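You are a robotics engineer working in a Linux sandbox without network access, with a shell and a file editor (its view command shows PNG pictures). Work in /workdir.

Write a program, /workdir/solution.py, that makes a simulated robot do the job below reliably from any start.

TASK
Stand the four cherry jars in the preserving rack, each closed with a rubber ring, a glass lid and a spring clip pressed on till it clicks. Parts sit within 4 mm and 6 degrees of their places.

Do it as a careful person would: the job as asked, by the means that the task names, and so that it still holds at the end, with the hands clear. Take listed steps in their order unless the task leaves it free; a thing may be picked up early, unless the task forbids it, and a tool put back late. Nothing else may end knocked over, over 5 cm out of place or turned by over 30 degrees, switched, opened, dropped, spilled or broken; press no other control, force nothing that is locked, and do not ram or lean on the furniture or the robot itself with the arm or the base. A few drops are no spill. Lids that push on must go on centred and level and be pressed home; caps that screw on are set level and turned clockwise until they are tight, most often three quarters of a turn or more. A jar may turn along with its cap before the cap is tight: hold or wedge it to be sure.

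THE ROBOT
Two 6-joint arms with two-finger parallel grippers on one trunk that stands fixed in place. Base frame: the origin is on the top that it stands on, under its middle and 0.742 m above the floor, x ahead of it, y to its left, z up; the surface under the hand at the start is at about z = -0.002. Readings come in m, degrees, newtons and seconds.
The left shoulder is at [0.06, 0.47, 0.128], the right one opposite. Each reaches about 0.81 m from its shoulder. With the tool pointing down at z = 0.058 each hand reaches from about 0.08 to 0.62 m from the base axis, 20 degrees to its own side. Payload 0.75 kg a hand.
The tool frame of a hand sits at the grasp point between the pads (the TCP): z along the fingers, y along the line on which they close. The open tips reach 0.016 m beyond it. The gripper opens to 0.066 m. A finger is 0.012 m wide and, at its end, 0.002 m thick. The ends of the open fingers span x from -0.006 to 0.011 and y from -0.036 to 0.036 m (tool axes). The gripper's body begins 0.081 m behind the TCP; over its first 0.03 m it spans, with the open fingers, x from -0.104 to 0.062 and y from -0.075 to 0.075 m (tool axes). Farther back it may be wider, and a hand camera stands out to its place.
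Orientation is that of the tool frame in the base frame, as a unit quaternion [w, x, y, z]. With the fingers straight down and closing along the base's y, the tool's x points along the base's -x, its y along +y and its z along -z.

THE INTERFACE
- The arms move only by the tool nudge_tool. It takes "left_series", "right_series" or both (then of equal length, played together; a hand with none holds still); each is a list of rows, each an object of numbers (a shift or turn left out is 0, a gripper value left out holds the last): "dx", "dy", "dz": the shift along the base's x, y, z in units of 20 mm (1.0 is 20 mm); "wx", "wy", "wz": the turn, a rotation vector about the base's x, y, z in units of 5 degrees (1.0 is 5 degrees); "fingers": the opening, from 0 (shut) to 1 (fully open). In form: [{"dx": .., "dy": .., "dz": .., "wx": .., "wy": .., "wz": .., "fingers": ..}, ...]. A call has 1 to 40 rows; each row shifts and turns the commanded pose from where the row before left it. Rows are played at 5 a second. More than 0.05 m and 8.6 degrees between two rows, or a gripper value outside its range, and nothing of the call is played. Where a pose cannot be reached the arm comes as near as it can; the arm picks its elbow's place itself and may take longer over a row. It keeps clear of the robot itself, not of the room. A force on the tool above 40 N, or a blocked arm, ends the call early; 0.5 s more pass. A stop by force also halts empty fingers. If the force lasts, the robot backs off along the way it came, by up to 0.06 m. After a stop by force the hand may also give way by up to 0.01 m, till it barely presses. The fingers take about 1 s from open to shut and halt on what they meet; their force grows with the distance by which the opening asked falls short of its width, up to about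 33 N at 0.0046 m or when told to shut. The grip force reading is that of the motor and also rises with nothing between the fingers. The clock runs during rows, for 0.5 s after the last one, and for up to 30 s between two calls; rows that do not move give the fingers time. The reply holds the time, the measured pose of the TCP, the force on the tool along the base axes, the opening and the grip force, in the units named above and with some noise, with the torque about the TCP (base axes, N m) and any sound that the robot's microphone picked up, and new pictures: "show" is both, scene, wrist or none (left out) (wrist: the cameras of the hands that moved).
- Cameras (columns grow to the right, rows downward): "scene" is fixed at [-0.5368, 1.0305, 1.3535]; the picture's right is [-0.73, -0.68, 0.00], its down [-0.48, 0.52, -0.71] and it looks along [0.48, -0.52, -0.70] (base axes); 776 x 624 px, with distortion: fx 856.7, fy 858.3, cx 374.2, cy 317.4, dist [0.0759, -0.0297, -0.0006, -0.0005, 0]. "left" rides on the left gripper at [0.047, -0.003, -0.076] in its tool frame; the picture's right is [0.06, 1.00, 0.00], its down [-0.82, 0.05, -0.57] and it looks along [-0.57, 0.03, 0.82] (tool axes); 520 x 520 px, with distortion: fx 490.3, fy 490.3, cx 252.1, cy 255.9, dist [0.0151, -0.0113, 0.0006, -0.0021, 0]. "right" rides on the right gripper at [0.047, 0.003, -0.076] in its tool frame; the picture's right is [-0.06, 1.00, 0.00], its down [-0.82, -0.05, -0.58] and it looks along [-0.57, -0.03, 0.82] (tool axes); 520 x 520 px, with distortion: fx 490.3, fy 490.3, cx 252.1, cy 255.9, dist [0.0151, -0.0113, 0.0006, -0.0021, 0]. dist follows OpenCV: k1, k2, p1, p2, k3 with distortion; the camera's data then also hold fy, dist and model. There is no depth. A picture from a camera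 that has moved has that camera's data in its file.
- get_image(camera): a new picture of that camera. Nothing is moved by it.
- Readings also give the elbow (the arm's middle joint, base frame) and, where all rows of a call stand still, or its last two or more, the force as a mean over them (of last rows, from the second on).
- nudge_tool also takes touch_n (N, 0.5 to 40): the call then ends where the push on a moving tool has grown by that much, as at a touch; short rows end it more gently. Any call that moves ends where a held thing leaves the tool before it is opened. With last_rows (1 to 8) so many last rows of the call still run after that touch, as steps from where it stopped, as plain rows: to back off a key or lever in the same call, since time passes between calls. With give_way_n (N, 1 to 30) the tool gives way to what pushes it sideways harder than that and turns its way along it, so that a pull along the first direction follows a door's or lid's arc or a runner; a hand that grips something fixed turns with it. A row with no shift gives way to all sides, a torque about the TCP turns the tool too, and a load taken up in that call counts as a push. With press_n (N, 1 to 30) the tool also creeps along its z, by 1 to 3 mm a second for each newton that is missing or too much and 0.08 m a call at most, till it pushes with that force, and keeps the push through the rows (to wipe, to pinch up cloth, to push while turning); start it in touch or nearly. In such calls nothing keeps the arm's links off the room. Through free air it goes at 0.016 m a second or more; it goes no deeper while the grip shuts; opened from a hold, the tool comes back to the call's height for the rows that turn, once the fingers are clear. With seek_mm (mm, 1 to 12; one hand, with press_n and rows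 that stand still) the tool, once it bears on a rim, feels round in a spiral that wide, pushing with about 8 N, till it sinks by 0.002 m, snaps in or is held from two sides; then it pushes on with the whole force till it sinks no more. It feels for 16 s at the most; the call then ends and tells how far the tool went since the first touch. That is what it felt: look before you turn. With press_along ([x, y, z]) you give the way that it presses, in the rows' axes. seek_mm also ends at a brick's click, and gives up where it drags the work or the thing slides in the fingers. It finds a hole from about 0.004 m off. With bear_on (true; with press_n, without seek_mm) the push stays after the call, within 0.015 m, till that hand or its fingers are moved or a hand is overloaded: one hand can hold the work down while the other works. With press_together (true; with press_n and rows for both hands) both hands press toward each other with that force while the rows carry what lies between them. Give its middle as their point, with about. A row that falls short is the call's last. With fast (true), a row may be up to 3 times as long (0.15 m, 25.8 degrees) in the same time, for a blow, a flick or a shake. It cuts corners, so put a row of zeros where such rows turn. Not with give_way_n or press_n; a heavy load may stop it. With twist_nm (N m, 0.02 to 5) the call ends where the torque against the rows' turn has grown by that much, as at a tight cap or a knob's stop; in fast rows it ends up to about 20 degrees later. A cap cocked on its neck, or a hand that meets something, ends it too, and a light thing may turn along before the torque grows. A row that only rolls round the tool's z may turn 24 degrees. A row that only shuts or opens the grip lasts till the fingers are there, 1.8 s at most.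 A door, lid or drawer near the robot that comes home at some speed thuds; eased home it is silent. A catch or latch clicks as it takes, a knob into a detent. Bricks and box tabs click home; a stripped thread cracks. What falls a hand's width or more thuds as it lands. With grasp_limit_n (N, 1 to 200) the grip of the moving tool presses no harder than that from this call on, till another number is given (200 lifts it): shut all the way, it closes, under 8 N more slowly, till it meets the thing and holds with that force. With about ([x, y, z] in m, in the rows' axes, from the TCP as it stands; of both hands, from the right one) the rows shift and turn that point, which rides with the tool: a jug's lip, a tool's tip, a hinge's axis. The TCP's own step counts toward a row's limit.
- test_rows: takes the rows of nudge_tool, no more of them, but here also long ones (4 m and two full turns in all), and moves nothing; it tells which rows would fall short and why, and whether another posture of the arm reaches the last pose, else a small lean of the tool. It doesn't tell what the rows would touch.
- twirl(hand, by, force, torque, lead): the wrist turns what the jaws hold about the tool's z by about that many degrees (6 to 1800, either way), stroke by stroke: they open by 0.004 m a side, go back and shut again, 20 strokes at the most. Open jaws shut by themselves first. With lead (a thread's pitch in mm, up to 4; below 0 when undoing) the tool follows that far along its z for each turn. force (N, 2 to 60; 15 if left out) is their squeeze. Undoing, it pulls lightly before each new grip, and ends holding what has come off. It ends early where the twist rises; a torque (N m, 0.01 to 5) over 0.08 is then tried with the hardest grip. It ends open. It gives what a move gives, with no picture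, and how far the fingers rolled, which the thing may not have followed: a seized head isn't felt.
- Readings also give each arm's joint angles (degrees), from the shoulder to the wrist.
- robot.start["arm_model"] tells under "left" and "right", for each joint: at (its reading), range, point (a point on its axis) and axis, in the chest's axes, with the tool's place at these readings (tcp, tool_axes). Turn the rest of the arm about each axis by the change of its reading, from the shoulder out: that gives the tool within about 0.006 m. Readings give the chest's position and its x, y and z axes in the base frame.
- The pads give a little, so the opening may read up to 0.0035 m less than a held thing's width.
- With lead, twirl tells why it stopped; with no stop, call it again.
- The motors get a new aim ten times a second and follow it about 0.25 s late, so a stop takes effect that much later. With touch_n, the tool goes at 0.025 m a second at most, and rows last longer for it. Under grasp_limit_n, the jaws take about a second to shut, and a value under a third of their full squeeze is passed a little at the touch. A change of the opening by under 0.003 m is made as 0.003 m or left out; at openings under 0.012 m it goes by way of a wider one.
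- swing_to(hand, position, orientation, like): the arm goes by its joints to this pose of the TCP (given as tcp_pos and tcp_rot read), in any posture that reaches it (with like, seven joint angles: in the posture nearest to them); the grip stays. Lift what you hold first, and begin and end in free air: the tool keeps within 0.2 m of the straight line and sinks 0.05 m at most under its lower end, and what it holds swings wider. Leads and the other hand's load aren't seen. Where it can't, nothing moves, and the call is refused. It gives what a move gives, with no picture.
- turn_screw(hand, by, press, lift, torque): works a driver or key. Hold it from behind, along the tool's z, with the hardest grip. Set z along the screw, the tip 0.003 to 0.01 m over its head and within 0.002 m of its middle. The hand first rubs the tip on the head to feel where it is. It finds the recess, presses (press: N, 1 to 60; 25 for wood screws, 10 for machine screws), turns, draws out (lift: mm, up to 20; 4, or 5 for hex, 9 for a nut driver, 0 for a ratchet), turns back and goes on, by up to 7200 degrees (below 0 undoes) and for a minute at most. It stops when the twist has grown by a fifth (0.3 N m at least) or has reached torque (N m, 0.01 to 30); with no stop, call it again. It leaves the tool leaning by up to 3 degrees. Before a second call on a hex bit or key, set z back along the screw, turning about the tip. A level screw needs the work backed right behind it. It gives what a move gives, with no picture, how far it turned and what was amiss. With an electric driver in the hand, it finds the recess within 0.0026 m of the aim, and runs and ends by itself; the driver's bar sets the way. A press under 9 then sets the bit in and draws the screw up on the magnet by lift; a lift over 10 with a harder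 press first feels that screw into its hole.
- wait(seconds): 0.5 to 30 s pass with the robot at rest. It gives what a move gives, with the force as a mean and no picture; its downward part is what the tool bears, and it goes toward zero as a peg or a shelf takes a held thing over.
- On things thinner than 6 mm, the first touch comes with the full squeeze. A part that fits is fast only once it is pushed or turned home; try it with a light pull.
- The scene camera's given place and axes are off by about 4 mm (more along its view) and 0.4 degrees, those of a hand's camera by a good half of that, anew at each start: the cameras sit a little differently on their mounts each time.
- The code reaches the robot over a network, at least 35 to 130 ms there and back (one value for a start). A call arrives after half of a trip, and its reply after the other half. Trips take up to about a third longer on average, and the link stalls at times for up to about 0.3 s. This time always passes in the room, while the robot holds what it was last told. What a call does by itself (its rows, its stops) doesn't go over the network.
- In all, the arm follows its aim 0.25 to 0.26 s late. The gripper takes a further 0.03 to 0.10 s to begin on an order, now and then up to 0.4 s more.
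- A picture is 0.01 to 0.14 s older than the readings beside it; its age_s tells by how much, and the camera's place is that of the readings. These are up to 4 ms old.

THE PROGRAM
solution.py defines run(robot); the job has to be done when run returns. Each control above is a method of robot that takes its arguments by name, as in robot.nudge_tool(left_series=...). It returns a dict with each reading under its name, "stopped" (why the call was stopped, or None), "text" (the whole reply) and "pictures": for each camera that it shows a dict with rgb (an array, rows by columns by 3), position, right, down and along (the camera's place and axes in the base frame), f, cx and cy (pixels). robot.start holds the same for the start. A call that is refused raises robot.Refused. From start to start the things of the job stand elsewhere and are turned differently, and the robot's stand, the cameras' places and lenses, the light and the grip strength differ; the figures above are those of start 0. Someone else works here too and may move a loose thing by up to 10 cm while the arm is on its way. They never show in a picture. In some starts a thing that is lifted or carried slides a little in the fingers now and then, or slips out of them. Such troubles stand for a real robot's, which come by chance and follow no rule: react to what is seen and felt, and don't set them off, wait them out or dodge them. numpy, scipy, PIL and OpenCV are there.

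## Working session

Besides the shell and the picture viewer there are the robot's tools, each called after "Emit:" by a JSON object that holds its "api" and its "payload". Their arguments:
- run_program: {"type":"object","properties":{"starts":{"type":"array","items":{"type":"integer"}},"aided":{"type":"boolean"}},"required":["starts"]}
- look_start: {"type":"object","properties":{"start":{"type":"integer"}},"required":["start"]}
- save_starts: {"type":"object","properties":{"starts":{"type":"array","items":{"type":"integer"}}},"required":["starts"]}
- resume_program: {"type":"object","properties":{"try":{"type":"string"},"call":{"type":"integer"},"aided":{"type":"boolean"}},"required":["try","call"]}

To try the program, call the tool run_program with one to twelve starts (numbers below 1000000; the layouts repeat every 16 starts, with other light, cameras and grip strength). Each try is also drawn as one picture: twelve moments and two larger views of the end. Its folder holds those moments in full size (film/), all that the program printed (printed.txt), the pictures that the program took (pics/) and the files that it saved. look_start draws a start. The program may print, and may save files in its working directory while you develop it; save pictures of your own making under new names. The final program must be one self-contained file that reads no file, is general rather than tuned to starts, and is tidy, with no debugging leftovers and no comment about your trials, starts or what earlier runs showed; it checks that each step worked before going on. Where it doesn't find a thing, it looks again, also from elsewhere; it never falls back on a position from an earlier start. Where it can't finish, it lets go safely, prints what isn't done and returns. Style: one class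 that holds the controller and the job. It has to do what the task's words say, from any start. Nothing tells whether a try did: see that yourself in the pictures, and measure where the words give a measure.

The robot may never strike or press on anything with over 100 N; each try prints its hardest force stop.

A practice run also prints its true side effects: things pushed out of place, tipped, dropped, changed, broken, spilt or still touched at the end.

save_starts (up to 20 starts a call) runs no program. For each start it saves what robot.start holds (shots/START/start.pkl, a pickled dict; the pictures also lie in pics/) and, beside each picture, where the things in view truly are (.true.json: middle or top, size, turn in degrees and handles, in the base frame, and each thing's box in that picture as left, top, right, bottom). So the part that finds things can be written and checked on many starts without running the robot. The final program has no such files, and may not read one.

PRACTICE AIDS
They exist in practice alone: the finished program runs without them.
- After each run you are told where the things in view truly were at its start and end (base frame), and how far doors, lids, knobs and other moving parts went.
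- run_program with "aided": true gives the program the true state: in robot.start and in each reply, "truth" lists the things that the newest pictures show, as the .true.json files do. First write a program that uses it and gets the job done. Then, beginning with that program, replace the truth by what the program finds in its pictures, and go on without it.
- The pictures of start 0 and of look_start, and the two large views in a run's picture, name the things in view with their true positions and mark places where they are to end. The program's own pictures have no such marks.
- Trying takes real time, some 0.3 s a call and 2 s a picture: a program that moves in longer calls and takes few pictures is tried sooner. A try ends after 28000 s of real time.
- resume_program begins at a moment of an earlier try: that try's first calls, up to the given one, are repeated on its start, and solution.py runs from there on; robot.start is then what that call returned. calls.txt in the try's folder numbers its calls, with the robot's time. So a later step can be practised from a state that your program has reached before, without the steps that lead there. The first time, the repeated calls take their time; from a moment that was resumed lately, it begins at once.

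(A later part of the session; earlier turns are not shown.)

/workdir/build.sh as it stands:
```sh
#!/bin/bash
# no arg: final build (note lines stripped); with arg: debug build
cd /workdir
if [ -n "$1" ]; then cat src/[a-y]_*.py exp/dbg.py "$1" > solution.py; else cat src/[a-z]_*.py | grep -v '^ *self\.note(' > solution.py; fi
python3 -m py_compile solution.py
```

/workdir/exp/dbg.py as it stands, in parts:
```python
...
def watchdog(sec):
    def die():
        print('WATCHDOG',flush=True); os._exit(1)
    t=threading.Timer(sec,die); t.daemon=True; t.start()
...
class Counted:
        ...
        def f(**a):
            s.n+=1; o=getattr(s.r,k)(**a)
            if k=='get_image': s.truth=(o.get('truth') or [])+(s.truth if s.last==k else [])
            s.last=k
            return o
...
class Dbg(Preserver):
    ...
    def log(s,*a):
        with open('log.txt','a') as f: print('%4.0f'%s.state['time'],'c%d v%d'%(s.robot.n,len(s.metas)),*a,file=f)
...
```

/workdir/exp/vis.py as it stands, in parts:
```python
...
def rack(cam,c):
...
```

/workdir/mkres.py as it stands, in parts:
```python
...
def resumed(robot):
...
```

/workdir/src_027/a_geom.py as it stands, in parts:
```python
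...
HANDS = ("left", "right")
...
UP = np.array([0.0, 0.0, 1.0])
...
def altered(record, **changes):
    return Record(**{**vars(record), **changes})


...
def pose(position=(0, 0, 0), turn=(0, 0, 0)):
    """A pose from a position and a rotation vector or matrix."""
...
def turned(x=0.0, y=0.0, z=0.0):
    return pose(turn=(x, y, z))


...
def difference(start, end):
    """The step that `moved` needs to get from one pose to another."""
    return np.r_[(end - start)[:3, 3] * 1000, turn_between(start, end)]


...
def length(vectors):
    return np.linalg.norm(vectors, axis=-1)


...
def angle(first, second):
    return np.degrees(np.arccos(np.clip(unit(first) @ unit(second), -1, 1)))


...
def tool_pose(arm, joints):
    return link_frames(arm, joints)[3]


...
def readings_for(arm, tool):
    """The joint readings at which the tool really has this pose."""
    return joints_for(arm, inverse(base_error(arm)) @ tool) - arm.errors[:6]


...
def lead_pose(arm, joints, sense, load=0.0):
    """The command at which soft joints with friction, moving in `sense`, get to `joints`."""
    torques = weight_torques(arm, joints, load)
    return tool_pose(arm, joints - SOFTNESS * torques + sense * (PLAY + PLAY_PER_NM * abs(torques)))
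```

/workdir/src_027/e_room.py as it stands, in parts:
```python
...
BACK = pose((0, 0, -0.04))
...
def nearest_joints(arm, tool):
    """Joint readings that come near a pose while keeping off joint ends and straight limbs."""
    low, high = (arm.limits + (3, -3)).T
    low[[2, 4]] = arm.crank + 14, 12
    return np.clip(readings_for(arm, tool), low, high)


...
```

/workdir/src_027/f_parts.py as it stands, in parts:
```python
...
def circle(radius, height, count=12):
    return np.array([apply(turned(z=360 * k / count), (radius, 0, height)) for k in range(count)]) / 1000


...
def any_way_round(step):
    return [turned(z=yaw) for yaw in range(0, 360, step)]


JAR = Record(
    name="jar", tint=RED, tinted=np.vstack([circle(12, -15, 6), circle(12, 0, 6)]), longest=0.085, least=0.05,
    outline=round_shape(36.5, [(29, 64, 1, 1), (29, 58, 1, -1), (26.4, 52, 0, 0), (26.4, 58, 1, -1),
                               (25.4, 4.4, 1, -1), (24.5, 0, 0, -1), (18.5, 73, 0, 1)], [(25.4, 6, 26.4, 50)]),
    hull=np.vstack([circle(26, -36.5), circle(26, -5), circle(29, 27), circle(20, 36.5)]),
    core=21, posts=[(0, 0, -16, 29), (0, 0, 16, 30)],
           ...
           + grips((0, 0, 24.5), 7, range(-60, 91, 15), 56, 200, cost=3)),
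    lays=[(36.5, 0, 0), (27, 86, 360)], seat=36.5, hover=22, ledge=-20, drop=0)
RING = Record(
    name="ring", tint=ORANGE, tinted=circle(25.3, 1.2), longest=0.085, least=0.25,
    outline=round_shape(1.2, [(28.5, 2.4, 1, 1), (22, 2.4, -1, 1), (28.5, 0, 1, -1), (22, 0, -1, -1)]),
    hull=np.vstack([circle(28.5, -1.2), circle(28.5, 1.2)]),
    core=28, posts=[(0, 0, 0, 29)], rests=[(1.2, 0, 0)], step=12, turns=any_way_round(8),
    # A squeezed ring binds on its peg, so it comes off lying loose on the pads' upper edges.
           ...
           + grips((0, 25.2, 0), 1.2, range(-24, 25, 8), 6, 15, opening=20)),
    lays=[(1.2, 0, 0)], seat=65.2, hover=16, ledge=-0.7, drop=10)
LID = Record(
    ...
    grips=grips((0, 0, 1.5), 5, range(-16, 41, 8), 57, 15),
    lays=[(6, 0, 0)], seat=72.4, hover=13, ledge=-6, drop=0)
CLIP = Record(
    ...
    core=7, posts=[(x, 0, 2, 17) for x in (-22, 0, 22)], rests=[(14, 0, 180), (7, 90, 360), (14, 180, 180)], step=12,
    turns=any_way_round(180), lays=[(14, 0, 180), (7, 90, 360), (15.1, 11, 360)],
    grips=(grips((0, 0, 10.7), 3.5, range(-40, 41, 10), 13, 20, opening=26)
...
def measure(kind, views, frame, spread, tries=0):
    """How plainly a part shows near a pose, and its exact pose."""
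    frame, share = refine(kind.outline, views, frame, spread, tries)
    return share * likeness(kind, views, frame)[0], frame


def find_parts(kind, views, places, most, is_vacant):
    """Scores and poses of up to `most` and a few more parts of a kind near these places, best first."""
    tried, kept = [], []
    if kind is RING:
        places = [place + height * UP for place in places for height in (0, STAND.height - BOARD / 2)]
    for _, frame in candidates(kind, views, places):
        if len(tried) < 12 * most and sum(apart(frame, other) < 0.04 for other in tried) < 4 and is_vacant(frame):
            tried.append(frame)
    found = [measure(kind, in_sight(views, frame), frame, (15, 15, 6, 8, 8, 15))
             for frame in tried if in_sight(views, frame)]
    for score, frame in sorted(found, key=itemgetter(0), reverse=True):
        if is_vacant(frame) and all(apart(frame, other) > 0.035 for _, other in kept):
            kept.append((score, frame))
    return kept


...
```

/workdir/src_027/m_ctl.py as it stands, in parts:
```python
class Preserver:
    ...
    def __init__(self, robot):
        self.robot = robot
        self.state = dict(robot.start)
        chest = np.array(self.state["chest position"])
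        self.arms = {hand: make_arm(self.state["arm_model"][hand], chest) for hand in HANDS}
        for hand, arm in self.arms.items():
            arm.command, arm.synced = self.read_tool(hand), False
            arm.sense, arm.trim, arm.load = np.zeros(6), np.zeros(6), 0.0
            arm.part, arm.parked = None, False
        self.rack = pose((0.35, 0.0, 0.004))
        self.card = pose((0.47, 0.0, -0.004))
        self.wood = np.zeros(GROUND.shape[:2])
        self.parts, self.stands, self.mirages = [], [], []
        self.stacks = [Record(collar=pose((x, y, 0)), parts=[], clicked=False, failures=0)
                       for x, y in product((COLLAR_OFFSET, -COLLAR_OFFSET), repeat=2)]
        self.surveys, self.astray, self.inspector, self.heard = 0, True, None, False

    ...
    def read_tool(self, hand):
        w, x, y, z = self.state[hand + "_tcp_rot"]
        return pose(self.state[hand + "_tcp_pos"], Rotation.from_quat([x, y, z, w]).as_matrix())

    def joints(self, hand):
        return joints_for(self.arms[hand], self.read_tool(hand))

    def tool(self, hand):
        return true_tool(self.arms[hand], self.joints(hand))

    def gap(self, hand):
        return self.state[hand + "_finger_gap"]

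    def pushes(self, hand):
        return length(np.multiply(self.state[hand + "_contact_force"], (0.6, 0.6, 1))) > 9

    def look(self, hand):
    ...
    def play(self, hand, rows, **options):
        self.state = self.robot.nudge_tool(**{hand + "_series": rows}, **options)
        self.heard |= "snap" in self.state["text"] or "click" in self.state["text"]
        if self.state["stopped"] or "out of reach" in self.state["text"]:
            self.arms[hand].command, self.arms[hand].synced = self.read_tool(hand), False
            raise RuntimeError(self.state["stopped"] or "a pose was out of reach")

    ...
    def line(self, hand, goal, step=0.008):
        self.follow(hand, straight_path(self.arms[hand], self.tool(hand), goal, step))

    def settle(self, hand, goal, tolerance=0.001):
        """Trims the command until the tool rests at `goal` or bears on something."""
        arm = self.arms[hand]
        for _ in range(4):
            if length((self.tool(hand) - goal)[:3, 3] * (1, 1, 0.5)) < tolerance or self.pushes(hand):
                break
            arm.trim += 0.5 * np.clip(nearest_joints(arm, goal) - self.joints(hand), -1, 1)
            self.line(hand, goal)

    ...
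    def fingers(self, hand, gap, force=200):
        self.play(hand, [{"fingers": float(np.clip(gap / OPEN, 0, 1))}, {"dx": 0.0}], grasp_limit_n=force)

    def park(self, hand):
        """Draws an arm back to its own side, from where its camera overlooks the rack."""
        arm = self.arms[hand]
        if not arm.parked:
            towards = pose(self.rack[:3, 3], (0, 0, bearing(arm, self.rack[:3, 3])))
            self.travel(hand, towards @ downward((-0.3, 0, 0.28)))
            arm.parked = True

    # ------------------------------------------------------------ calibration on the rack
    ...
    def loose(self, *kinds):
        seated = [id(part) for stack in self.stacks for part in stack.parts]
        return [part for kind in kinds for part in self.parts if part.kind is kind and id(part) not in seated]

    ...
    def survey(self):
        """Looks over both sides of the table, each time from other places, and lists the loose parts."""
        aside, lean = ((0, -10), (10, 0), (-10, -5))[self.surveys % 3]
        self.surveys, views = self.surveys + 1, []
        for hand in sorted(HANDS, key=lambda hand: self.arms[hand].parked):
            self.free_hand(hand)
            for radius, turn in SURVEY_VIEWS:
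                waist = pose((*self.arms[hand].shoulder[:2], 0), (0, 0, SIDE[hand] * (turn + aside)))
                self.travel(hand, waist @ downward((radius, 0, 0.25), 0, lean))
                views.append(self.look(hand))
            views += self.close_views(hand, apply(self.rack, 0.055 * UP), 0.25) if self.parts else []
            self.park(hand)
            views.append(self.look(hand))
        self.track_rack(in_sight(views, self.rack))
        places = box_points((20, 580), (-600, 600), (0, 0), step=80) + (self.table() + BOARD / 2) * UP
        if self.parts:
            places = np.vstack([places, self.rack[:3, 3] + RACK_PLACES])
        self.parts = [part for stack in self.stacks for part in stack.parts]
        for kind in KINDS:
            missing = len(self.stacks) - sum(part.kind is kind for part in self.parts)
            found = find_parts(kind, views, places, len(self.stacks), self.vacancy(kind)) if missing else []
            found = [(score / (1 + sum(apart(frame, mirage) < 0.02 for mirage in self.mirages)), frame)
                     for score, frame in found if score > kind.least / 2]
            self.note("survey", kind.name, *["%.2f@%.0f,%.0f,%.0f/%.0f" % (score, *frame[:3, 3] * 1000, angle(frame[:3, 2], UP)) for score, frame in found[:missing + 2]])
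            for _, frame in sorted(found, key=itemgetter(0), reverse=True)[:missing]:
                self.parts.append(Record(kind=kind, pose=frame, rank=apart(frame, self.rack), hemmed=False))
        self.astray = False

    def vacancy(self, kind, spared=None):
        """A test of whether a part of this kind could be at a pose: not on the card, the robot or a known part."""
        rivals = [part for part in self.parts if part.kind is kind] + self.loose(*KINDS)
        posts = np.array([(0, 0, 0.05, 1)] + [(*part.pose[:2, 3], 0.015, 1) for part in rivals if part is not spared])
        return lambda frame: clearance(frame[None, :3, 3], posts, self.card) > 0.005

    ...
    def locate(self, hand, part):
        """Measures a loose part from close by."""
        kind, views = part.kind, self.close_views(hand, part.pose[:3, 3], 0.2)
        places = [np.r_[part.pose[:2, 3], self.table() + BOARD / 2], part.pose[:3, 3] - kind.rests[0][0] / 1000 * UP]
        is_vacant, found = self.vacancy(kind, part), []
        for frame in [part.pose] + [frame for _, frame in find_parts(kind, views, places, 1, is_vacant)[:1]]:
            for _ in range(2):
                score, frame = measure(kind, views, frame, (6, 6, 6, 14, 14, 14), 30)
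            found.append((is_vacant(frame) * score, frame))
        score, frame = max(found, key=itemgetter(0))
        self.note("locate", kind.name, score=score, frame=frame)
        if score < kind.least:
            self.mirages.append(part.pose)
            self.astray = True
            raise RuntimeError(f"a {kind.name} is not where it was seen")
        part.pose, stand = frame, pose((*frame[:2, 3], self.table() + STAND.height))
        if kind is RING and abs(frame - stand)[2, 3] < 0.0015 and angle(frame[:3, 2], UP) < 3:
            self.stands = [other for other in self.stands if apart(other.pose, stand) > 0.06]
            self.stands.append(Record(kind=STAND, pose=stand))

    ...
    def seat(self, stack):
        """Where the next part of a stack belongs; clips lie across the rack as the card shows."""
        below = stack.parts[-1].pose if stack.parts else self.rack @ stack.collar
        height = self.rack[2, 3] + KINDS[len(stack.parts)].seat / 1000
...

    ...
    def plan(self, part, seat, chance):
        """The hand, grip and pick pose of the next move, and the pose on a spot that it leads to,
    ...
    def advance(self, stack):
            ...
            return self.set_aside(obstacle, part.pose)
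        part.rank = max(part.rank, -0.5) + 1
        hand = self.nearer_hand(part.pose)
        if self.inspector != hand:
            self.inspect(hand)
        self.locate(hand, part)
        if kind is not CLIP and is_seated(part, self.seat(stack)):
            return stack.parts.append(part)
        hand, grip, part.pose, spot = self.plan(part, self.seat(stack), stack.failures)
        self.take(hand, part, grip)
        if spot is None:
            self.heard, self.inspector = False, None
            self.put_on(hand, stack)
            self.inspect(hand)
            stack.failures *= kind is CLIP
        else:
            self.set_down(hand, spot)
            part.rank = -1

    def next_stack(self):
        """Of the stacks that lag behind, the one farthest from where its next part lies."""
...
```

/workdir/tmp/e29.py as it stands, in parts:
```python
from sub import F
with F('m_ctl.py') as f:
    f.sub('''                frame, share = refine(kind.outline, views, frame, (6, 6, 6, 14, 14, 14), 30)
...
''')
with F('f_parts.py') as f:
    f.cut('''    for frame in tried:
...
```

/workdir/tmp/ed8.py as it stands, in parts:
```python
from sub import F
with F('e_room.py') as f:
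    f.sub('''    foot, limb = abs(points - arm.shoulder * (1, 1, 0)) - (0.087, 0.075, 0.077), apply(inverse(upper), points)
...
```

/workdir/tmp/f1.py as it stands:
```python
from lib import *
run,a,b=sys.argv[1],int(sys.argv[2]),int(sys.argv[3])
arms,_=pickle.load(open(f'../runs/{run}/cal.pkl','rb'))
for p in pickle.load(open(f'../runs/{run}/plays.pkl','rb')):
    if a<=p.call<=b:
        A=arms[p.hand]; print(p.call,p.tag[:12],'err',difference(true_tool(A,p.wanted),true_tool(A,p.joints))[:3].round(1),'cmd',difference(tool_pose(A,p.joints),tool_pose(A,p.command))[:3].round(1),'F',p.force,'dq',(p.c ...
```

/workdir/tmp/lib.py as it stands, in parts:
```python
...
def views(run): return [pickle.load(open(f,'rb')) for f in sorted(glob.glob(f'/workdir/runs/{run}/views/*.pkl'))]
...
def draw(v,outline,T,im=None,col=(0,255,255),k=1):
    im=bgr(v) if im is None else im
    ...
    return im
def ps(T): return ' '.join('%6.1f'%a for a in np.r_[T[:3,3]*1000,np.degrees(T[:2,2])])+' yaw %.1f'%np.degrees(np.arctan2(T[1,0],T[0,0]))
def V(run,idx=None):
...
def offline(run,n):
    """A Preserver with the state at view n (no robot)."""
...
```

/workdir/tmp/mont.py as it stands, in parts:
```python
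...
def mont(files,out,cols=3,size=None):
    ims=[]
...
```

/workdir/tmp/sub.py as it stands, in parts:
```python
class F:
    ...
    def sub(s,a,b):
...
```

```bash
cd /workdir/tmp && cat > g5.py <<'EOF'
from lib import *
for d in sorted(glob.glob(f'../runs/{sys.argv[1]}_start*')):
    arms,_=pickle.load(open(d+'/cal.pkl','rb')); P=pickle.load(open(d+'/plays.pkl','rb'))
    for h in HANDS:
        Q=[p for p in P if p.hand==h]; E=np.array([p.command-p.joints for p in Q]); med=ndimage.median_filter(E,(15,1))
        bad=(abs(med[:,5])>0.5)|(med[:,2]>0.8)|(abs(med[:,0])>0.5)
        on=np.nonzero(np.diff(np.r_[0,bad.astype(int)])>0)[0]
        if len(on): print(d[-7:],h,bad.sum(),[(Q[i].call,Q[i].tag[7:]) for i in on[:3]])
EOF
python3 g5.py '02[467]'; grep TEXT ../runs/027_start38/log.txt | cut -c1-200 | head -4
```

```text
start16 left 39 [(609, 'line/creep'), (714, 'travel/close_views'), (769, 'line/creep')]
start18 left 10 [(488, 'travel/close_views')]
start18 right 26 [(577, 'line/settle')]
start19 left 114 [(530, 'line/settle'), (626, 'travel/close_views'), (731, 'line/creep')]
start19 right 21 [(362, 'line/settle'), (427, 'line/settle'), (685, 'line/press')]
start20 left 46 [(675, 'line/creep'), (691, 'line/press'), (891, 'line/settle')]
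start25 left 17 [(823, 'line/creep')]
start25 right 164 [(371, 'travel/close_views'), (411, 'line/settle'), (469, 'line/take')]
start26 right 5 [(575, 'line/settle')]
start28 left 67 [(204, 'travel/bring'), (319, 'line/take')]
start30 left 39 [(233, 'line/creep'), (721, 'travel/take'), (764, 'line/settle')]
start30 right 110 [(285, 'travel/close_views'), (394, 'travel/bring'), (447, 'line/take')]
start32 left 18 [(178, 'travel/close_views'), (186, 'line/take'), (753, 'travel/close_views')]
start32 right 55 [(401, 'travel/take'), (428, 'travel/close_views')]
start35 left 32 [(710, 'line/settle'), (717, 'travel/bring'), (762, 'travel/press')]
start45 left 119 [(514, 'travel/survey'), (585, 'line/creep'), (662, 'line/settle')]
start45 right 52 [(466, 'line/settle'), (504, 'travel/survey'), (565, 'line/let_go')]
start33 left 14 [(698, 'line/creep'), (854, 'travel/close_views')]
start33 right 26 [(397, 'travel/close_views'), (431, 'line/creep'), (459, 'travel/take')]
start34 left 52 [(582, 'line/creep'), (602, 'travel/close_views'), (667, 'line/creep')]
start36 left 20 [(696, 'line/creep'), (813, 'line/settle')]
start36 right 21 [(479, 'travel/close_views'), (493, 'line/settle')]
start37 left 3 [(611, 'travel/press')]
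start38 left 12 [(519, 'travel/survey')]
start38 right 53 [(223, 'line/take'), (354, 'travel/close_views'), (358, 'travel/park')]
start39 left 112 [(571, 'travel/take'), (591, 'line/settle'), (636, 'travel/bring')]
start39 right 56 [(327, 'travel/close_views'), (381, 'line/settle'), (407, 'travel/bring')]
start40 left 29 [(575, 'travel/close_views'), (612, 'line/settle'), (756, 'travel/take')]
start41 left 16 [(363, 'line/take'), (373, 'line/settle'), (380, 'travel/close_views')]
start42 left 40 [(760, 'travel/close_views'), (772, 'line/settle')]
start42 right 21 [(421, 'line/settle'), (500, 'line/settle'), (584, 'travel/close_views')]
start44 left 62 [(696, 'line/creep'), (734, 'line/settle'), (763, 'travel/close_views')]
start46 left 289 [(257, 'line/let_go'), (450, 'line/let_go'), (666, 'travel/bring')]
start46 right 48 [(407, 'line/settle'), (603, 'line/settle'), (616, 'line/creep')]
start47 left 140 [(211, 'line/creep'), (708, 'travel/close_views'), (754, 'travel/close_views')]
start47 right 58 [(291, 'travel/close_views'), (450, 'travel/take'), (496, 'line/let_go')]
 651 c306 v97   TEXT left follow line (162.2 -1.1 16.8 t180.0 y-124) ['stopped in row 2 (left hand): the held thing left the tool; the commanded pose is now the measured one']
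 997 c487 v147   TEXT right follow line (362.8 37.9 92.7 t175.4 y114) ['right hand out of reach, approached as far as the arm can: row 1 (row 1: the arm is stretched; short by 0.003 m and 0.0 degrees)
 999 c488 v147   TEXT right follow line (345.1 27.3 81.6 t173.9 y114) ['stopped in row 3 (right hand): the force on the tool passed its limit at 43 N (the readings are from after the stop); the comman
```

```bash
cd /workdir/tmp && cat > g6.py <<'EOF'
from lib import *
ims=[]
for run,h in (('027_start38','right'),('027_start46','left'),('027_start39','left'),('027_start37','right')):
    d='../runs/'+run; arms,_=pickle.load(open(d+'/cal.pkl','rb')); A=arms[h]; Q=[p for p in pickle.load(open(d+'/plays.pkl','rb')) if p.hand==h]
    im=np.full((300,600,3),255,np.uint8); cv2.line(im,(0,150),(600,150),(0,0,0))
    for i,p in enumerate(Q):
        e=difference(lead_pose(A,p.joints,p.sense,p.load),tool_pose(A,p.command))
        for v,c in ((e[0]*10,(0,0,255)),(e[1]*10,(0,160,0)),(e[2]*10,(255,0,0)),(e[5]*50,(0,0,0))): cv2.circle(im,(int(i*600/len(Q)),int(150-v)),1,c,-1)
    ims.append(im)
cv2.imwrite('m.png',np.vstack([np.hstack(ims[:2]),np.hstack(ims[2:])]))
EOF
python3 g6.py
```

```text
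(no output)
```

View /workdir/tmp/m.png

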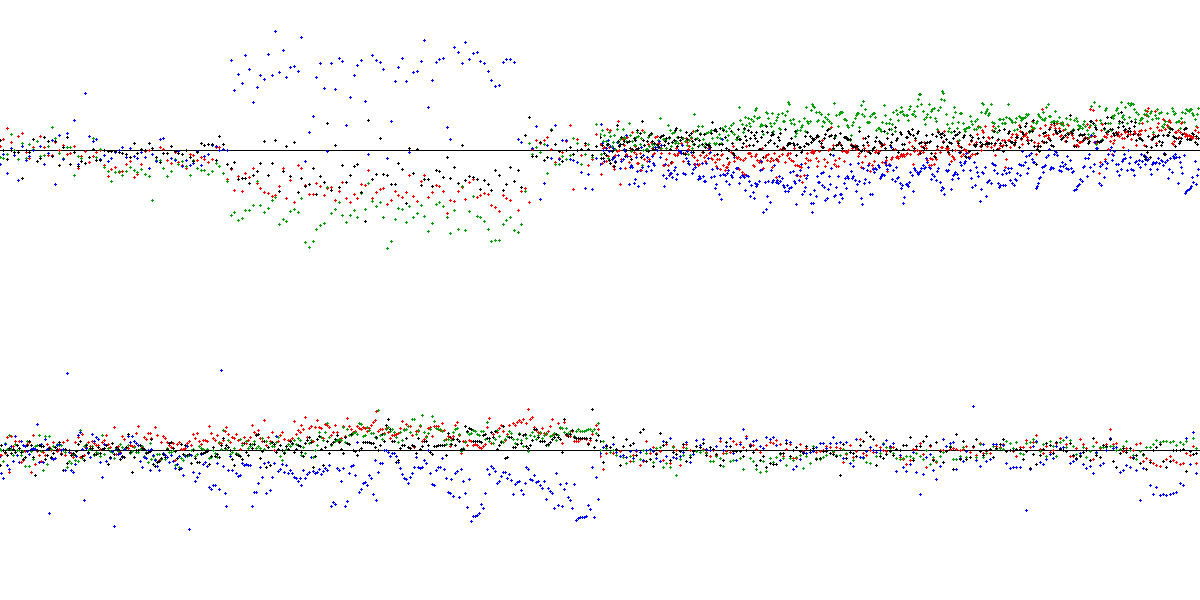

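```bash
cd /workdir/tmp && python3 - <<'EOF'
from sub import F
with F('m_ctl.py') as f:
    f.sub('''            self.arms[hand].command, self.arms[hand].synced = self.read_tool(hand), False
''','''            for either, arm in self.arms.items():
                arm.command, arm.synced = self.read_tool(either), False
''')
    f.sub('''            arm.parked = True
''','''            arm.parked, arm.synced = True, False
''')
    f.sub('''            views.append(self.look(hand))
        return views
''','''            views.append(self.look(hand))
        arm.synced = False
        return views
''')
    f.sub('''            if length((self.tool(hand) - goal)[:3, 3] * (1, 1, 0.5)) < tolerance or self.pushes(hand):
''','''            miss = (self.tool(hand) - goal)[:3, 3]
            if length(miss * (1, 1, 0.5)) < tolerance or self.pushes(hand) and miss[2] > -0.001:
''')
with F('e_room.py') as f:
    f.sub('''    low[[2, 4]] = arm.crank + 14, 12
    return np.clip(readings_for(arm, tool), low, high)
''','''    low[4], joints = 12, readings_for(arm, tool)
    fold = max(arm.crank + 14 - joints[2], 0) * np.array([0, -0.5, 1, 0, -0.5, 0])
    return np.clip(joints + fold, low, high)
''')
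EOF
cd ..; grep "sits jar\|locate" runs/027_start38/log.txt | tail -3 | cut -c1-170; W=150 ./lg 027_start46 1770 1960 "pre \|creep\|sits" | head -9; W=150 ./lg 027_start47 1640 1820 "pre \|creep\|sits" | head -9;  W=150 ./lg 027_start47 1955 2060 "pre \|creep take\|sits lid"; grep "survey clip" runs/027_start4[67]/log.txt | cut -c1-150 | tail -5
```

```text
1151 c548 v175 sits jar score=0.01 bare=0 off=[2.1 0.3 3.6] frame=(344.7 20.5 40.3 t3.6 y83) TRUE d[11.7 -5.5 0.3] t65 y-98
1165 c555 v177 sits jar score=0.13 bare=0 off=[1.1 0.1 0.8] frame=(257.6 31.5 40.0 t0.8 y83) TRUE d[-0.4 -0.5 0] t0 y-112
1172 c559 v179 locate jar score=0.03 frame=(349.7 19.4 28.0 t84.3 y-121) TRUE d[16.7 -6.6 -12.0] t65 y-98
1780 c892 v234 fingers press 0.0 25.8 [-0.6 0 0.3]
1790 c898 v234 push 8 False step=[0.8 -1.7 2.4 -0.3 -0.4 0.2] force=[1.4 -0.7 9.5] 
1791 c899 v234 push 12 False step=[0.6 -1.3 2.1 -0.5 -0.3 0.1] force=[2.0 -2.3 15.8] 
1792 c900 v234 push 16 False step=[0.7 -0.9 2.1 -0.5 -0.1 -0.2] force=[0.2 -2.4 14.6] 
1792 c901 v234 push 20 False step=[0.3 -0.6 2.0 -0.3 -0.2 0] force=[0.5 0.1 17.0] 
1793 c902 v234 TEXT left follow line (329.8 134.9 99.3 t179.7 y180) ['heard: snap']
1793 c902 v234 push 24 True step=[0.3 -0.7 1.5 0.1 -0.3 0] force=[2.4 -1.4 20.8] 
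1835 c919 v240 locate clip sc0.02 (-34.6 -51.4 1.4 t89.1 y145) TRUE d[-442.6 -95.4 -67.6] t0 y89
1835 c919 v240 TROUBLE a clip is not where it was seen 
1646 c811 v225 fingers press 0.0 25.4 [-0.3 0.3 0]
1656 c817 v225 push 8 False step=[1.3 -1.1 2.1 -0.2 -0.2 0.2] force=[1.6 -2.8 7.5] 
1656 c818 v225 push 12 False step=[1.2 -1.2 2.3 -0.4 -0.1 0] force=[2.1 -2.1 12.0] 
1657 c819 v225 push 16 False step=[1.0 -1.1 2.3 -0.4 -0.1 0] force=[0.1 0.4 15.1] 
1658 c820 v225 push 20 False step=[0.8 -1.0 2.2 -0.4 -0.1 0] force=[0.8 -1.5 18.0] 
1659 c821 v225 push 24 False step=[0.7 -1.0 2.0 -0.3 -0.1 0.1] force=[0.7 -0.1 21.9] 
1660 c822 v225 TEXT left follow line (287.4 93.5 99.8 t179.7 y-180) ['heard: snap']
1660 c822 v225 push 28 True step=[0.4 -0.5 0.8 -0.3 -0.1 0.2] force=[4.1 -2.7 26.8] 
1699 c838 v231 locate clip sc0.10 (204.0 -551.7 9.8 t9.0 y-2) TRUE d[-166.0 -561.7 -60.2] t0 y-89
1962 c953 v269 sits clip sc0.34 bare=0.18 off=[1.1 -1.2 0.3] (368.5 94.5 70.2 t0.3 y90) TRUE d[-0.5 -0.5 0.2] t0 y-91
1962 c953 v269 sits clip sc0.36 bare=0.16 off=[0.8 -1.1 1.0] (370.1 9.7 70.3 t0.5 y91) TRUE d[0.1 -0.3 0.3] t0 y-89
1962 c953 v269 sits clip sc0.29 bare=0.13 off=[3.9 -1.4 0.7] (283.1 93.5 70.0 t0.6 y90) TRUE d[4.1 84.5 0] t0 y89
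1962 c953 v269 sits clip sc0.31 bare=0.16 off=[4.7 -1.5 0.8] (280.0 8.5 69.9 t0.6 y89) TRUE d[1.0 -0.5 -0.1] t0 y89
1965 c954 v269 fingers press 0.0 25.8 [0 0 0]
1974 c959 v269 creep press 4 [-0.6 0.7 -0.1] F [1.3 -2.3 -1.6]
1976 c961 v269 push 8 False step=[0.9 -0.9 2.0 -0.2 0 0.2] force=[1.2 -4.8 5.4] 
1977 c962 v269 push 12 False step=[0.8 -0.9 1.8 -0.5 -0.1 0.1] force=[1.6 -0.8 8.8] 
1978 c963 v269 push 16 False step=[0.6 -0.8 1.8 -0.5 -0.1 0] force=[0.9 0 13.3] 
1979 c964 v269 push 20 False step=[0.4 -0.7 1.7 -0.5 -0.1 -0.1] force=[-0.1 1.8 15.4] 
1980 c965 v269 push 24 False step=[0.5 -1.0 1.7 -0.2 0 -0.1] force=[-2.8 6.6 16.7] 
1980 c966 v269 push 28 False step=[0.4 -0.8 2.0 -0.6 -0.1 0] force=[3.9 -4.0 17.6] 
1981 c967 v269 push 32 False step=[0.5 -1.4 1.9 -0.2 0.3 -0.1] force=[-1.4 6.4 24.1] 
1982 c968 v269 push 36 False step=[0.3 -1.1 1.9 -0.2 0.3 -0.1] force=[4.2 -6.2 23.2] 
1983 c969 v269 push 40 False step=[-0.3 -0.5 1.6 -0.6 0 0] force=[5.2 -7.0 24.3] 
1997 c976 v271 sits clip sc0.33 bare=0.15 off=[1.2 -1.4 0.7] (368.3 94.5 70.1 t0.7 y90) TRUE d[-0.7 -0.5 0.1] t0 y-91
1997 c976 v271 sits clip sc0.24 bare=0.15 off=[0.6 -1.2 1.3] (370.0 9.6 70.2 t0.4 y91) TRUE d[0 -0.4 0.2] t0 y-89
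1997 c976 v271 sits clip sc0.33 bare=0.06 off=[4.0 -1.0 0.7] (282.9 93.7 70.4 t0.4 y90) TRUE d[3.9 83.7 0.4] t0 y89
1997 c976 v271 sits clip sc0.30 bare=0.18 off=[5.3 -1.5 0.9] (279.1 9.0 69.9 t0.4 y89) TRUE d[0.1 -1.0 -0.1] t0 y89
2003 c980 v273 sits clip sc0.30 bare=0.21 off=[5.4 -1.3 0.8] (278.9 8.8 70.2 t0.1 y89) TRUE d[-0.1 -1.2 0.2] t0 y89
2003 c980 v273 TROUBLE a part does not sit in its place 
2011 c986 v275 sits clip sc0.32 bare=0.16 off=[1.2 -1.3 0.6] (368.5 94.5 70.1 t0.5 y90) TRUE d[-0.5 -0.5 0.1] t0 y-91
2011 c986 v275 sits clip sc0.24 bare=0.15 off=[0.8 -1.2 1.2] (370.1 9.6 70.2 t0.5 y91) TRUE d[0.1 -0.4 0.2] t0 y-89
2011 c986 v275 sits clip sc0.31 bare=0.07 off=[4.2 -1.0 0.7] (282.8 93.8 70.5 t0.5 y90) TRUE d[3.8 83.8 0.5] t0 y89
2018 c990 v277 locate clip sc0.36 (278.8 8.6 69.9 t0.6 y-91) TRUE d[-0.2 -1.4 -0.1] t0 y89
2018 c990 v277 plan clip left 10 cost=[12.2 5.8 0] goals=241 (284.8 8.7 71.4 t0.0 y90) 
2052 c1000 v278 fingers take 13.2 18.6 [-0.7 2.1 0.2]
runs/027_start46/log.txt: 316 c145 v69 survey clip 0.34@244,361,12/2 0.33@178,323,5/91 0.30@483,441,6/84 0.11@6,-68,11/1 0.10@180,-570,4/91 0.09@327,5
runs/027_start46/log.txt:1951 c969 v264 survey clip 0.23@205,497,6/92 0.08@175,-397,11/1 
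runs/027_start47/log.txt: 190 c87 v41 survey clip 0.29@243,193,4/90 0.29@209,510,3/94 0.25@368,507,6/92 0.24@148,183,0/89 0.12@140,-567,5/90 0.11@153,
runs/027_start47/log.txt: 428 c204 v83 survey clip 0.22@148,184,1/88 0.21@366,508,5/90 0.20@243,192,5/88 0.19@197,-596,13/174 0.12@157,-624,5/90 0.08@
runs/027_start47/log.txt:1813 c889 v255 survey clip 0.29@208,507,4/91 0.17@209,-577,12/174 0.12@170,-618,12/4 
```

```bash
cd /workdir/tmp && cat > g7.py <<'EOF'
from lib import *
run='027_start38'; s,m=offline(run,177); v=V(run,[177,178]); p=s.loose(JAR)[0]
k=altered(JAR,rests=JAR.rests+[(37,30,360),(37,60,360)])
for sc,T in find_parts(k,v,[p.pose[:3,3]-0.0365*UP],1,s.vacancy(JAR,p))[:1]:
    print(sc,ps(T))
    for _ in range(2): sc,T=measure(JAR,v,T,(6,6,6,14,14,14),30); print(sc,ps(T),angle(T[:3,2],UP))
mont([draw(x,JAR.outline,T) for x in v],'m.png',2,450)
p.pose=T; s.wood[:]=-1; s.wood[0]=1; s.plan(p,s.seat(s.next_stack()),0)
EOF
python3 g7.py; cd ..; W=150 ./lg 027_start47 1900 1955 "pre \|creep take\|sits" | tail -6; W=150 ./lg 027_start47 1590 1645 "pre \|creep take\|sits lid" | tail -7 | cut -c1-130; grep "sits lid" runs/027_start47/log.txt | grep "(28. *[0-9.]* 9[0-9]" | cut -c1-140 | sed -n '1p;$p'
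```

```text
0.09916817393844313  332.0   25.0   40.2  -47.4   20.3 yaw -112.8
0.13805759743829285  332.3   25.0   39.9  -47.4   21.0 yaw -113.4 64.91481407319739
0.13801691091576013  332.3   25.0   39.9  -47.4   21.0 yaw -113.4 64.91945684220399
plan jar right 13 {'cost': array([6.18, 4.21, 0.  ]), 'goals': np.int64(1), 'frame': ' 342.7   19.6   39.9   -0.0    0.0 yaw 82.8'}
1912 c924 v264 plan clip left 3 cost=[0.5 0.3 0] goals=1 (284.8 8.5 71.4 t0.0 y90) 
1928 c932 v265 fingers take 13.2 19.3 [-0.3 0.1 0.5]
1936 c939 v267 held clip s0.36 step=[0.3 0.1 -0.4 0.4 1.6 0.1] before=0.32 step0=[-0.1 0.2 0] (281.9 6.9 106.4 t1.6 y90) TRUE d[-0.1 -1.1 0.4] t3 y90
1941 c943 v267 creep put_on 4 [-0.3 -0.1 -0.4] F [0.2 -1.8 -1.3]
1944 c945 v267 creep put_on 2 [0.4 -0.3 0.6] F [0.4 -1.3 0.8]
1945 c946 v267 fingers let_go 26.1 0.0 [-0.6 0.6 -1.0]
1621 c799 v223 held clip s0.48 step=[-0.7 0 0.5 0.2 0.3 0.3] before=0.43 step0=[-0.2 0.1 0] (286.3 92.6 104.2 t0.4 y90) TRUE d[-82
1625 c802 v223 creep put_on 3 [0.7 0.1 -0.6] F [-0.7 0.8 -2.2]
1627 c803 v223 creep put_on 1 [-0.2 -0.5 -0.7] F [-0.2 -0.9 1.0]
1628 c804 v223 fingers let_go 25.7 0.1 [1.7 -0.5 -0.7]
1643 c810 v225 sits clip sc0.31 bare=0.16 off=[1.2 -1.5 0.7] (368.6 94.5 69.9 t0.6 y90) TRUE d[-0.4 -0.5 -0.1] t0 y-91
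1643 c810 v225 sits clip sc0.23 bare=0.15 off=[0.6 -1.3 1.3] (370.2 9.5 70.1 t0.5 y91) TRUE d[0.2 -0.5 0.1] t0 y-89
1643 c810 v225 sits clip sc0.32 bare=0.06 off=[4.0 0.1 0.6] (283.2 94.0 71.6 t0.2 y90) TRUE d[-85.8 -1.0 1.6] t0 y-91
1080 c528 v164 sits lid score=0.33 bare=0.04 off=[0.7 0.3 0.2] frame=(287.1 93.3 74.3 t0.2 y90) TRUE d[0.1 -1.7 0.3] t0 y-25
1526 c753 v213 sits lid score=0.33 bare=0.05 off=[0.9 0.3 0.5] frame=(287.1 93.7 74.2 t0.5 y90) TRUE d[0.1 -1.3 0.2] t0 y-25
```

View /workdir/tmp/m.png

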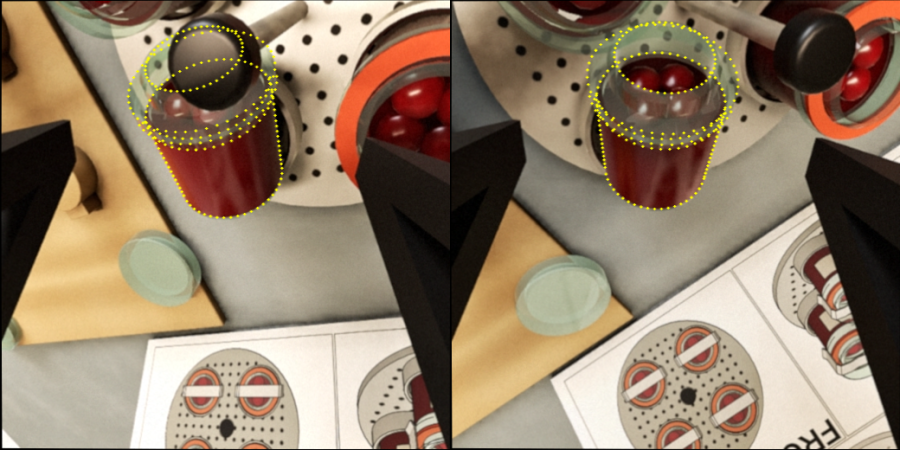

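```bash
cd /workdir/tmp && python3 - <<'EOF'
from sub import F
with F('f_parts.py') as f:
    f.sub('''    lays=[(36.5, 0, 0), (27, 86, 360)],''','''    tilts=[(37, 30, 360), (37, 60, 360)], lays=[(36.5, 0, 0), (27, 86, 360)],''')
    f.sub('''    lays=[(1.2, 0, 0)],''','''    tilts=[(6, 20, 360)], lays=[(1.2, 0, 0)],''')
    f.sub('''    lays=[(6, 0, 0)],''','''    tilts=[(10, 20, 360)], lays=[(6, 0, 0)],''')
    f.sub('''    turns=any_way_round(180), lays''','''    turns=any_way_round(180), tilts=[(12, 45, 360), (12, 135, 360)], lays''')
with F('m_ctl.py') as f:
    f.sub('''        is_vacant, found = self.vacancy(kind, part), []
        for frame in [part.pose] + [frame for _, frame in find_parts(kind, views, places, 1, is_vacant)[:1]]:''','''        is_vacant, tumbled, found = self.vacancy(kind, part), altered(kind, rests=kind.rests + kind.tilts), []
        for frame in [part.pose] + [frame for _, frame in find_parts(tumbled, views, places, 1, is_vacant)[:1]]:''')
    f.sub('clicked=False, failures=0)','clicked=False, failures=0, fumbles=0)')
    f.sub('''self.seat(stack), stack.failures)
''','''self.seat(stack), stack.fumbles)
        stack.fumbles += 1
''')
    f.sub('''            part.rank = -1
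''','''            part.rank = -1
        stack.fumbles = 0
''')
with F('f_parts.py') as f: f.sub('''    if kind is RING:
        places''','''    if kind.name == RING.name:
        places''')
EOF
cat > g8.py <<'EOF'
import re,sys,glob,numpy as np,pickle
R=[]
for f in sorted(glob.glob(f'../runs/{sys.argv[1]}_start*/log.txt')):
    L=open(f).read().split('\n'); fr=lambda l:np.array(re.findall(r'frame=\((\S+) (\S+) (\S+) t\S+ y(\S+)\)',l)[0],float); vec=lambda l,k=0:np.array(re.findall(r'\[(.*?)\]',l)[k].split(),float)
    for i,l in enumerate(L):
        if 'plan clip' in l: seat=fr(l); pl=l.split()[5:7]
        if 'held clip' in l and 'put_on' in L[i+2]+L[i+3]:
            j=next(k for k in range(i,len(L)) if 'let_go' in L[k]); e=next((k for k in range(j,len(L)) if 'locate' in L[k]),len(L))
            S=[fr(m)-seat for m in L[j:e] if 'sits clip' in m and abs(fr(m)-seat)[:2].max()<20]
            P=[(m.split()[4],vec(m,1)[2]) for m in L[j:e] if ' push ' in m and 'True' in m][:1]
            R.append(np.r_[S[0][:3],vec(L[j-1])[:3],vec(L[j])[:3],(S[-1][3]+90)%180-90,float(P[0][0]) if P else 99,P[0][1] if P else 99])
            if np.hypot(*S[0][:2])>2.2 or abs(R[-1][9])>3: print(f[8:19],l.split()[0],pl,'seat',seat[:2],'got',S[0][:3].round(1),'creep',vec(L[j-1]),'walk',vec(L[j]),'yaw',R[-1][9],P)
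R=np.array(R); print(len(R),R.mean(0).round(1),R.std(0).round(1)); print(np.corrcoef(R[:,[0,3,6]].T)[0].round(2),np.corrcoef(R[:,[1,4,7]].T)[0].round(2)); print(sorted(R[:,10])[-8:],sorted(R[:,11])[-8:])
EOF
python3 g8.py '02[67]' | sed 's/np.float64//g'
```

```text
027_start37 1059 ['left', '6'] seat [371.4 -61.4] got [-2.3 -0.3  0.4] creep [-0.5 -0.1 -1.7] walk [0.4 0.  0.2] yaw 0.0 [('28', (21.1))]
027_start37 1279 ['left', '5'] seat [285.8 -57.3] got [-2.5  0.4  0.2] creep [ 0.1  0.2 -2.1] walk [0.6 0.1 0.4] yaw 1.0 [('20', (21.0))]
027_start37 1629 ['left', '4'] seat [290.6  29.2] got [-4.   0.  -1.6] creep [-0.4  0.2  1.8] walk [ 0.3  0.2 -0.6] yaw 0.0 [('12', (16.3))]
027_start42 1482 ['left', '2'] seat [449.4  34.2] got [ 2.5 -1.1 -0.4] creep [-0.7  0.  -0.2] walk [-0.7 -2.  -1.7] yaw 1.0 [('20', (18.8))]
027_start47 1621 ['left', '4'] seat [287.1  93.7] got [-3.9  0.3  0.2] creep [-0.2 -0.5 -0.7] walk [ 1.7 -0.5 -0.7] yaw 0.0 [('28', (26.8))]
027_start47 1936 ['left', '3'] seat [284.8   8.5] got [-4.8  0.  -1.5] creep [ 0.4 -0.3  0.6] walk [-0.6  0.6 -1. ] yaw -1.0 []
57 [-0.3 -0.2 -0.3  0.1 -0.   0.  -0.   0.1 -0.9  0.3 21.9 19.8] [ 1.3  0.6  0.4  0.5  0.4  1.1  0.6  0.5  1.   1.1 11.6 11.6]
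[ 1.    0.09 -0.23] [1.   0.14 0.21]
[(28.0), (28.0), (28.0), (28.0), (28.0), (28.0), (28.0), (99.0)] [(24.4), (24.8), (25.6), (26.3), (26.8), (31.6), (31.9), (99.0)]
```

```bash
cd /workdir && cat > exp/k7.py <<'EOF'
LIMIT=9999
def run(robot):
    watchdog(600); s=resumed(robot); h='left'; a=s.arms[h]
    seat=pose((0.2848,0.0085,0.0714),s.rack[:3,:3])@turned(z=90)
    def rep(tag):
        s.look(h); s.look('right'); T=s.tool(h); o=[]
        for n in ('clip','lid','jar'):
            t=min([t for t in s.robot.truth if t['name'].endswith(n)],key=lambda t:length(seat[:3,3]-t['centre'])); o.append(t['centre'])
        print(tag,ps(T),round(s.gap(h)*1000,1),*o)
    a.command=tool_pose(a,np.array(CMD)); a.sense=np.array(SENSE); a.trim=np.array(TRIM); a.synced=True
    rep('held'); s.fingers(h,0.026); rep('open')
    s.line(h,s.tool(h)@BACK); rep('back')
EOF
python3 - <<'EOF'
import pickle
p=[p for p in pickle.load(open('runs/027_start47/plays.pkl','rb')) if p.call==945][0]
open('exp/k7.py','a').write(f'CMD={p.command.tolist()}\nSENSE={p.sense.tolist()}\nTRIM={p.trim.tolist()}\n')
EOF
python3 mkres.py 027_start47 266 exp/k7.py; cd tmp; python3 f1.py 027_start47 943 947
```

```text
call 939 bring/put_on
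943 follow/line/ err [-0.3 -0.1 -0.4] cmd [ 4.9 -0.4 30.1] F [0.2, -1.8, -1.3] dq [ 0.7 -2.7 -1.  -0.5  0.4  1. ] q [ -64.   26.   75.    1.   70. -150.]
944 follow/line/ err [ 0.5 -0.9  2.2] cmd [3.4 1.7 3. ] F [0.1, -1.1, 1.3] dq [ 0.5 -0.4  0.1 -0.2 -0.1  0.7] q [ -64.   27.   77.    1.   66. -150.]
945 follow/line/ err [ 0.4 -0.3  0.6] cmd [1.6 0.8 3.4] F [0.4, -1.3, 0.8] dq [ 0.3 -0.4 -0.1 -0.2  0.1  0.4] q [ -64.   27.   78.    1.   66. -150.]
947 follow/line/ err [ 0.6  0.4 -1.2] cmd [ 4.2  0.4 29.3] F [0.6, -0.1, -2.1] dq [ 0.4 -2.6 -1.2  0.   0.7  0.3] q [ -64.   24.   75.    1.   72. -150.]
```

Emit:
{"api": "resume_program", "payload": {"try": "027_start47", "call": 945, "aided": true}}

```text
start 47: the program ran to its end; ended at 1948 s after 9 calls; force stops 0; side effects: none; picture: runs/028_start47/film.png
truly, at the start (base frame, m): preserving rack middle [0.327, 0.052, 0.05], turned -91.0 degrees; cherry jar middle [0.433, 0.235, 0.038], turned 81.0 degrees; rubber ring middle [0.213, -0.118, 0.018], turned -90.0 degrees; glass lid middle [0.426, -0.299, 0.007], turned -63.0 degrees; cherry jar middle [0.363, 0.417, 0.038], turned 101.0 degrees; rubber ring middle [0.213, -0.216, 0.018], turned -90.0 degrees; glass lid middle [0.343, -0.326, 0.007], turned -84.0 degrees; cherry jar middle [0.469, 0.388, 0.038], turned -46.0 degrees; rubber ring middle [0.214, -0.314, 0.018], turned -90.0 degrees; glass lid middle [0.403, -0.117, 0.007], turned -90.0 degrees; cherry jar middle [0.332, 0.21, 0.038], turned 176.0 degrees; rubber ring middle [0.308, -0.118, 0.018], turned -90.0 degrees; glass lid middle [0.284, -0.19, 0.007], turned -115.0 degrees; spring clip middle [0.211, 0.509, 0.0], turned 7.0 degrees; spring clip middle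 [0.149, 0.186, 0.0], turned 89.0 degrees; spring clip middle [0.243, 0.194, 0.004], turned -24.0 degrees
truly, at the end (base frame, m): preserving rack middle [0.327, 0.052, 0.05], turned -91.0 degrees; cherry jar middle [0.285, 0.01, 0.038], turned 158.0 degrees; rubber ring middle [0.369, 0.01, 0.066], turned 107.0 degrees; glass lid middle [0.37, 0.01, 0.074], turned -19.0 degrees; cherry jar middle [0.283, 0.094, 0.038], turned -32.0 degrees; rubber ring middle [0.283, 0.095, 0.066], turned -31.0 degrees; glass lid middle [0.285, 0.009, 0.074], turned 5.0 degrees; cherry jar middle [0.369, 0.095, 0.038], turned -118.0 degrees; rubber ring middle [0.285, 0.01, 0.066], turned -53.0 degrees; glass lid middle [0.369, 0.095, 0.074], turned -75.0 degrees; cherry jar middle [0.37, 0.01, 0.038], turned -49.0 degrees; rubber ring middle [0.369, 0.095, 0.066], turned 16.0 degrees; glass lid middle [0.284, 0.094, 0.074], turned -25.0 degrees; spring clip middle [0.279, 0.01, 0.07], turned 89.0 degrees; spring clip middle [0.369, 0.095, 0.07], turned -91.0 degrees; spring clip middle [0.37, 0.01, 0.07], turned -89.0 degrees
held (285.4 14.2 98.7 t169.9 y-90) 13.2 [0.286, 0.009, 0.076] [0.284, 0.01, 0.074] [0.283, 0.01, 0.038]
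open (284.8 15.1 97.2 t170.2 y-90) 26.1 [0.279, 0.01, 0.07] [0.285, 0.009, 0.074] [0.285, 0.01, 0.038]
back (284.6 22.1 135.2 t170.1 y-90) 26.1 [0.279, 0.01, 0.07] [0.285, 0.009, 0.074] [0.285, 0.01, 0.038]
```

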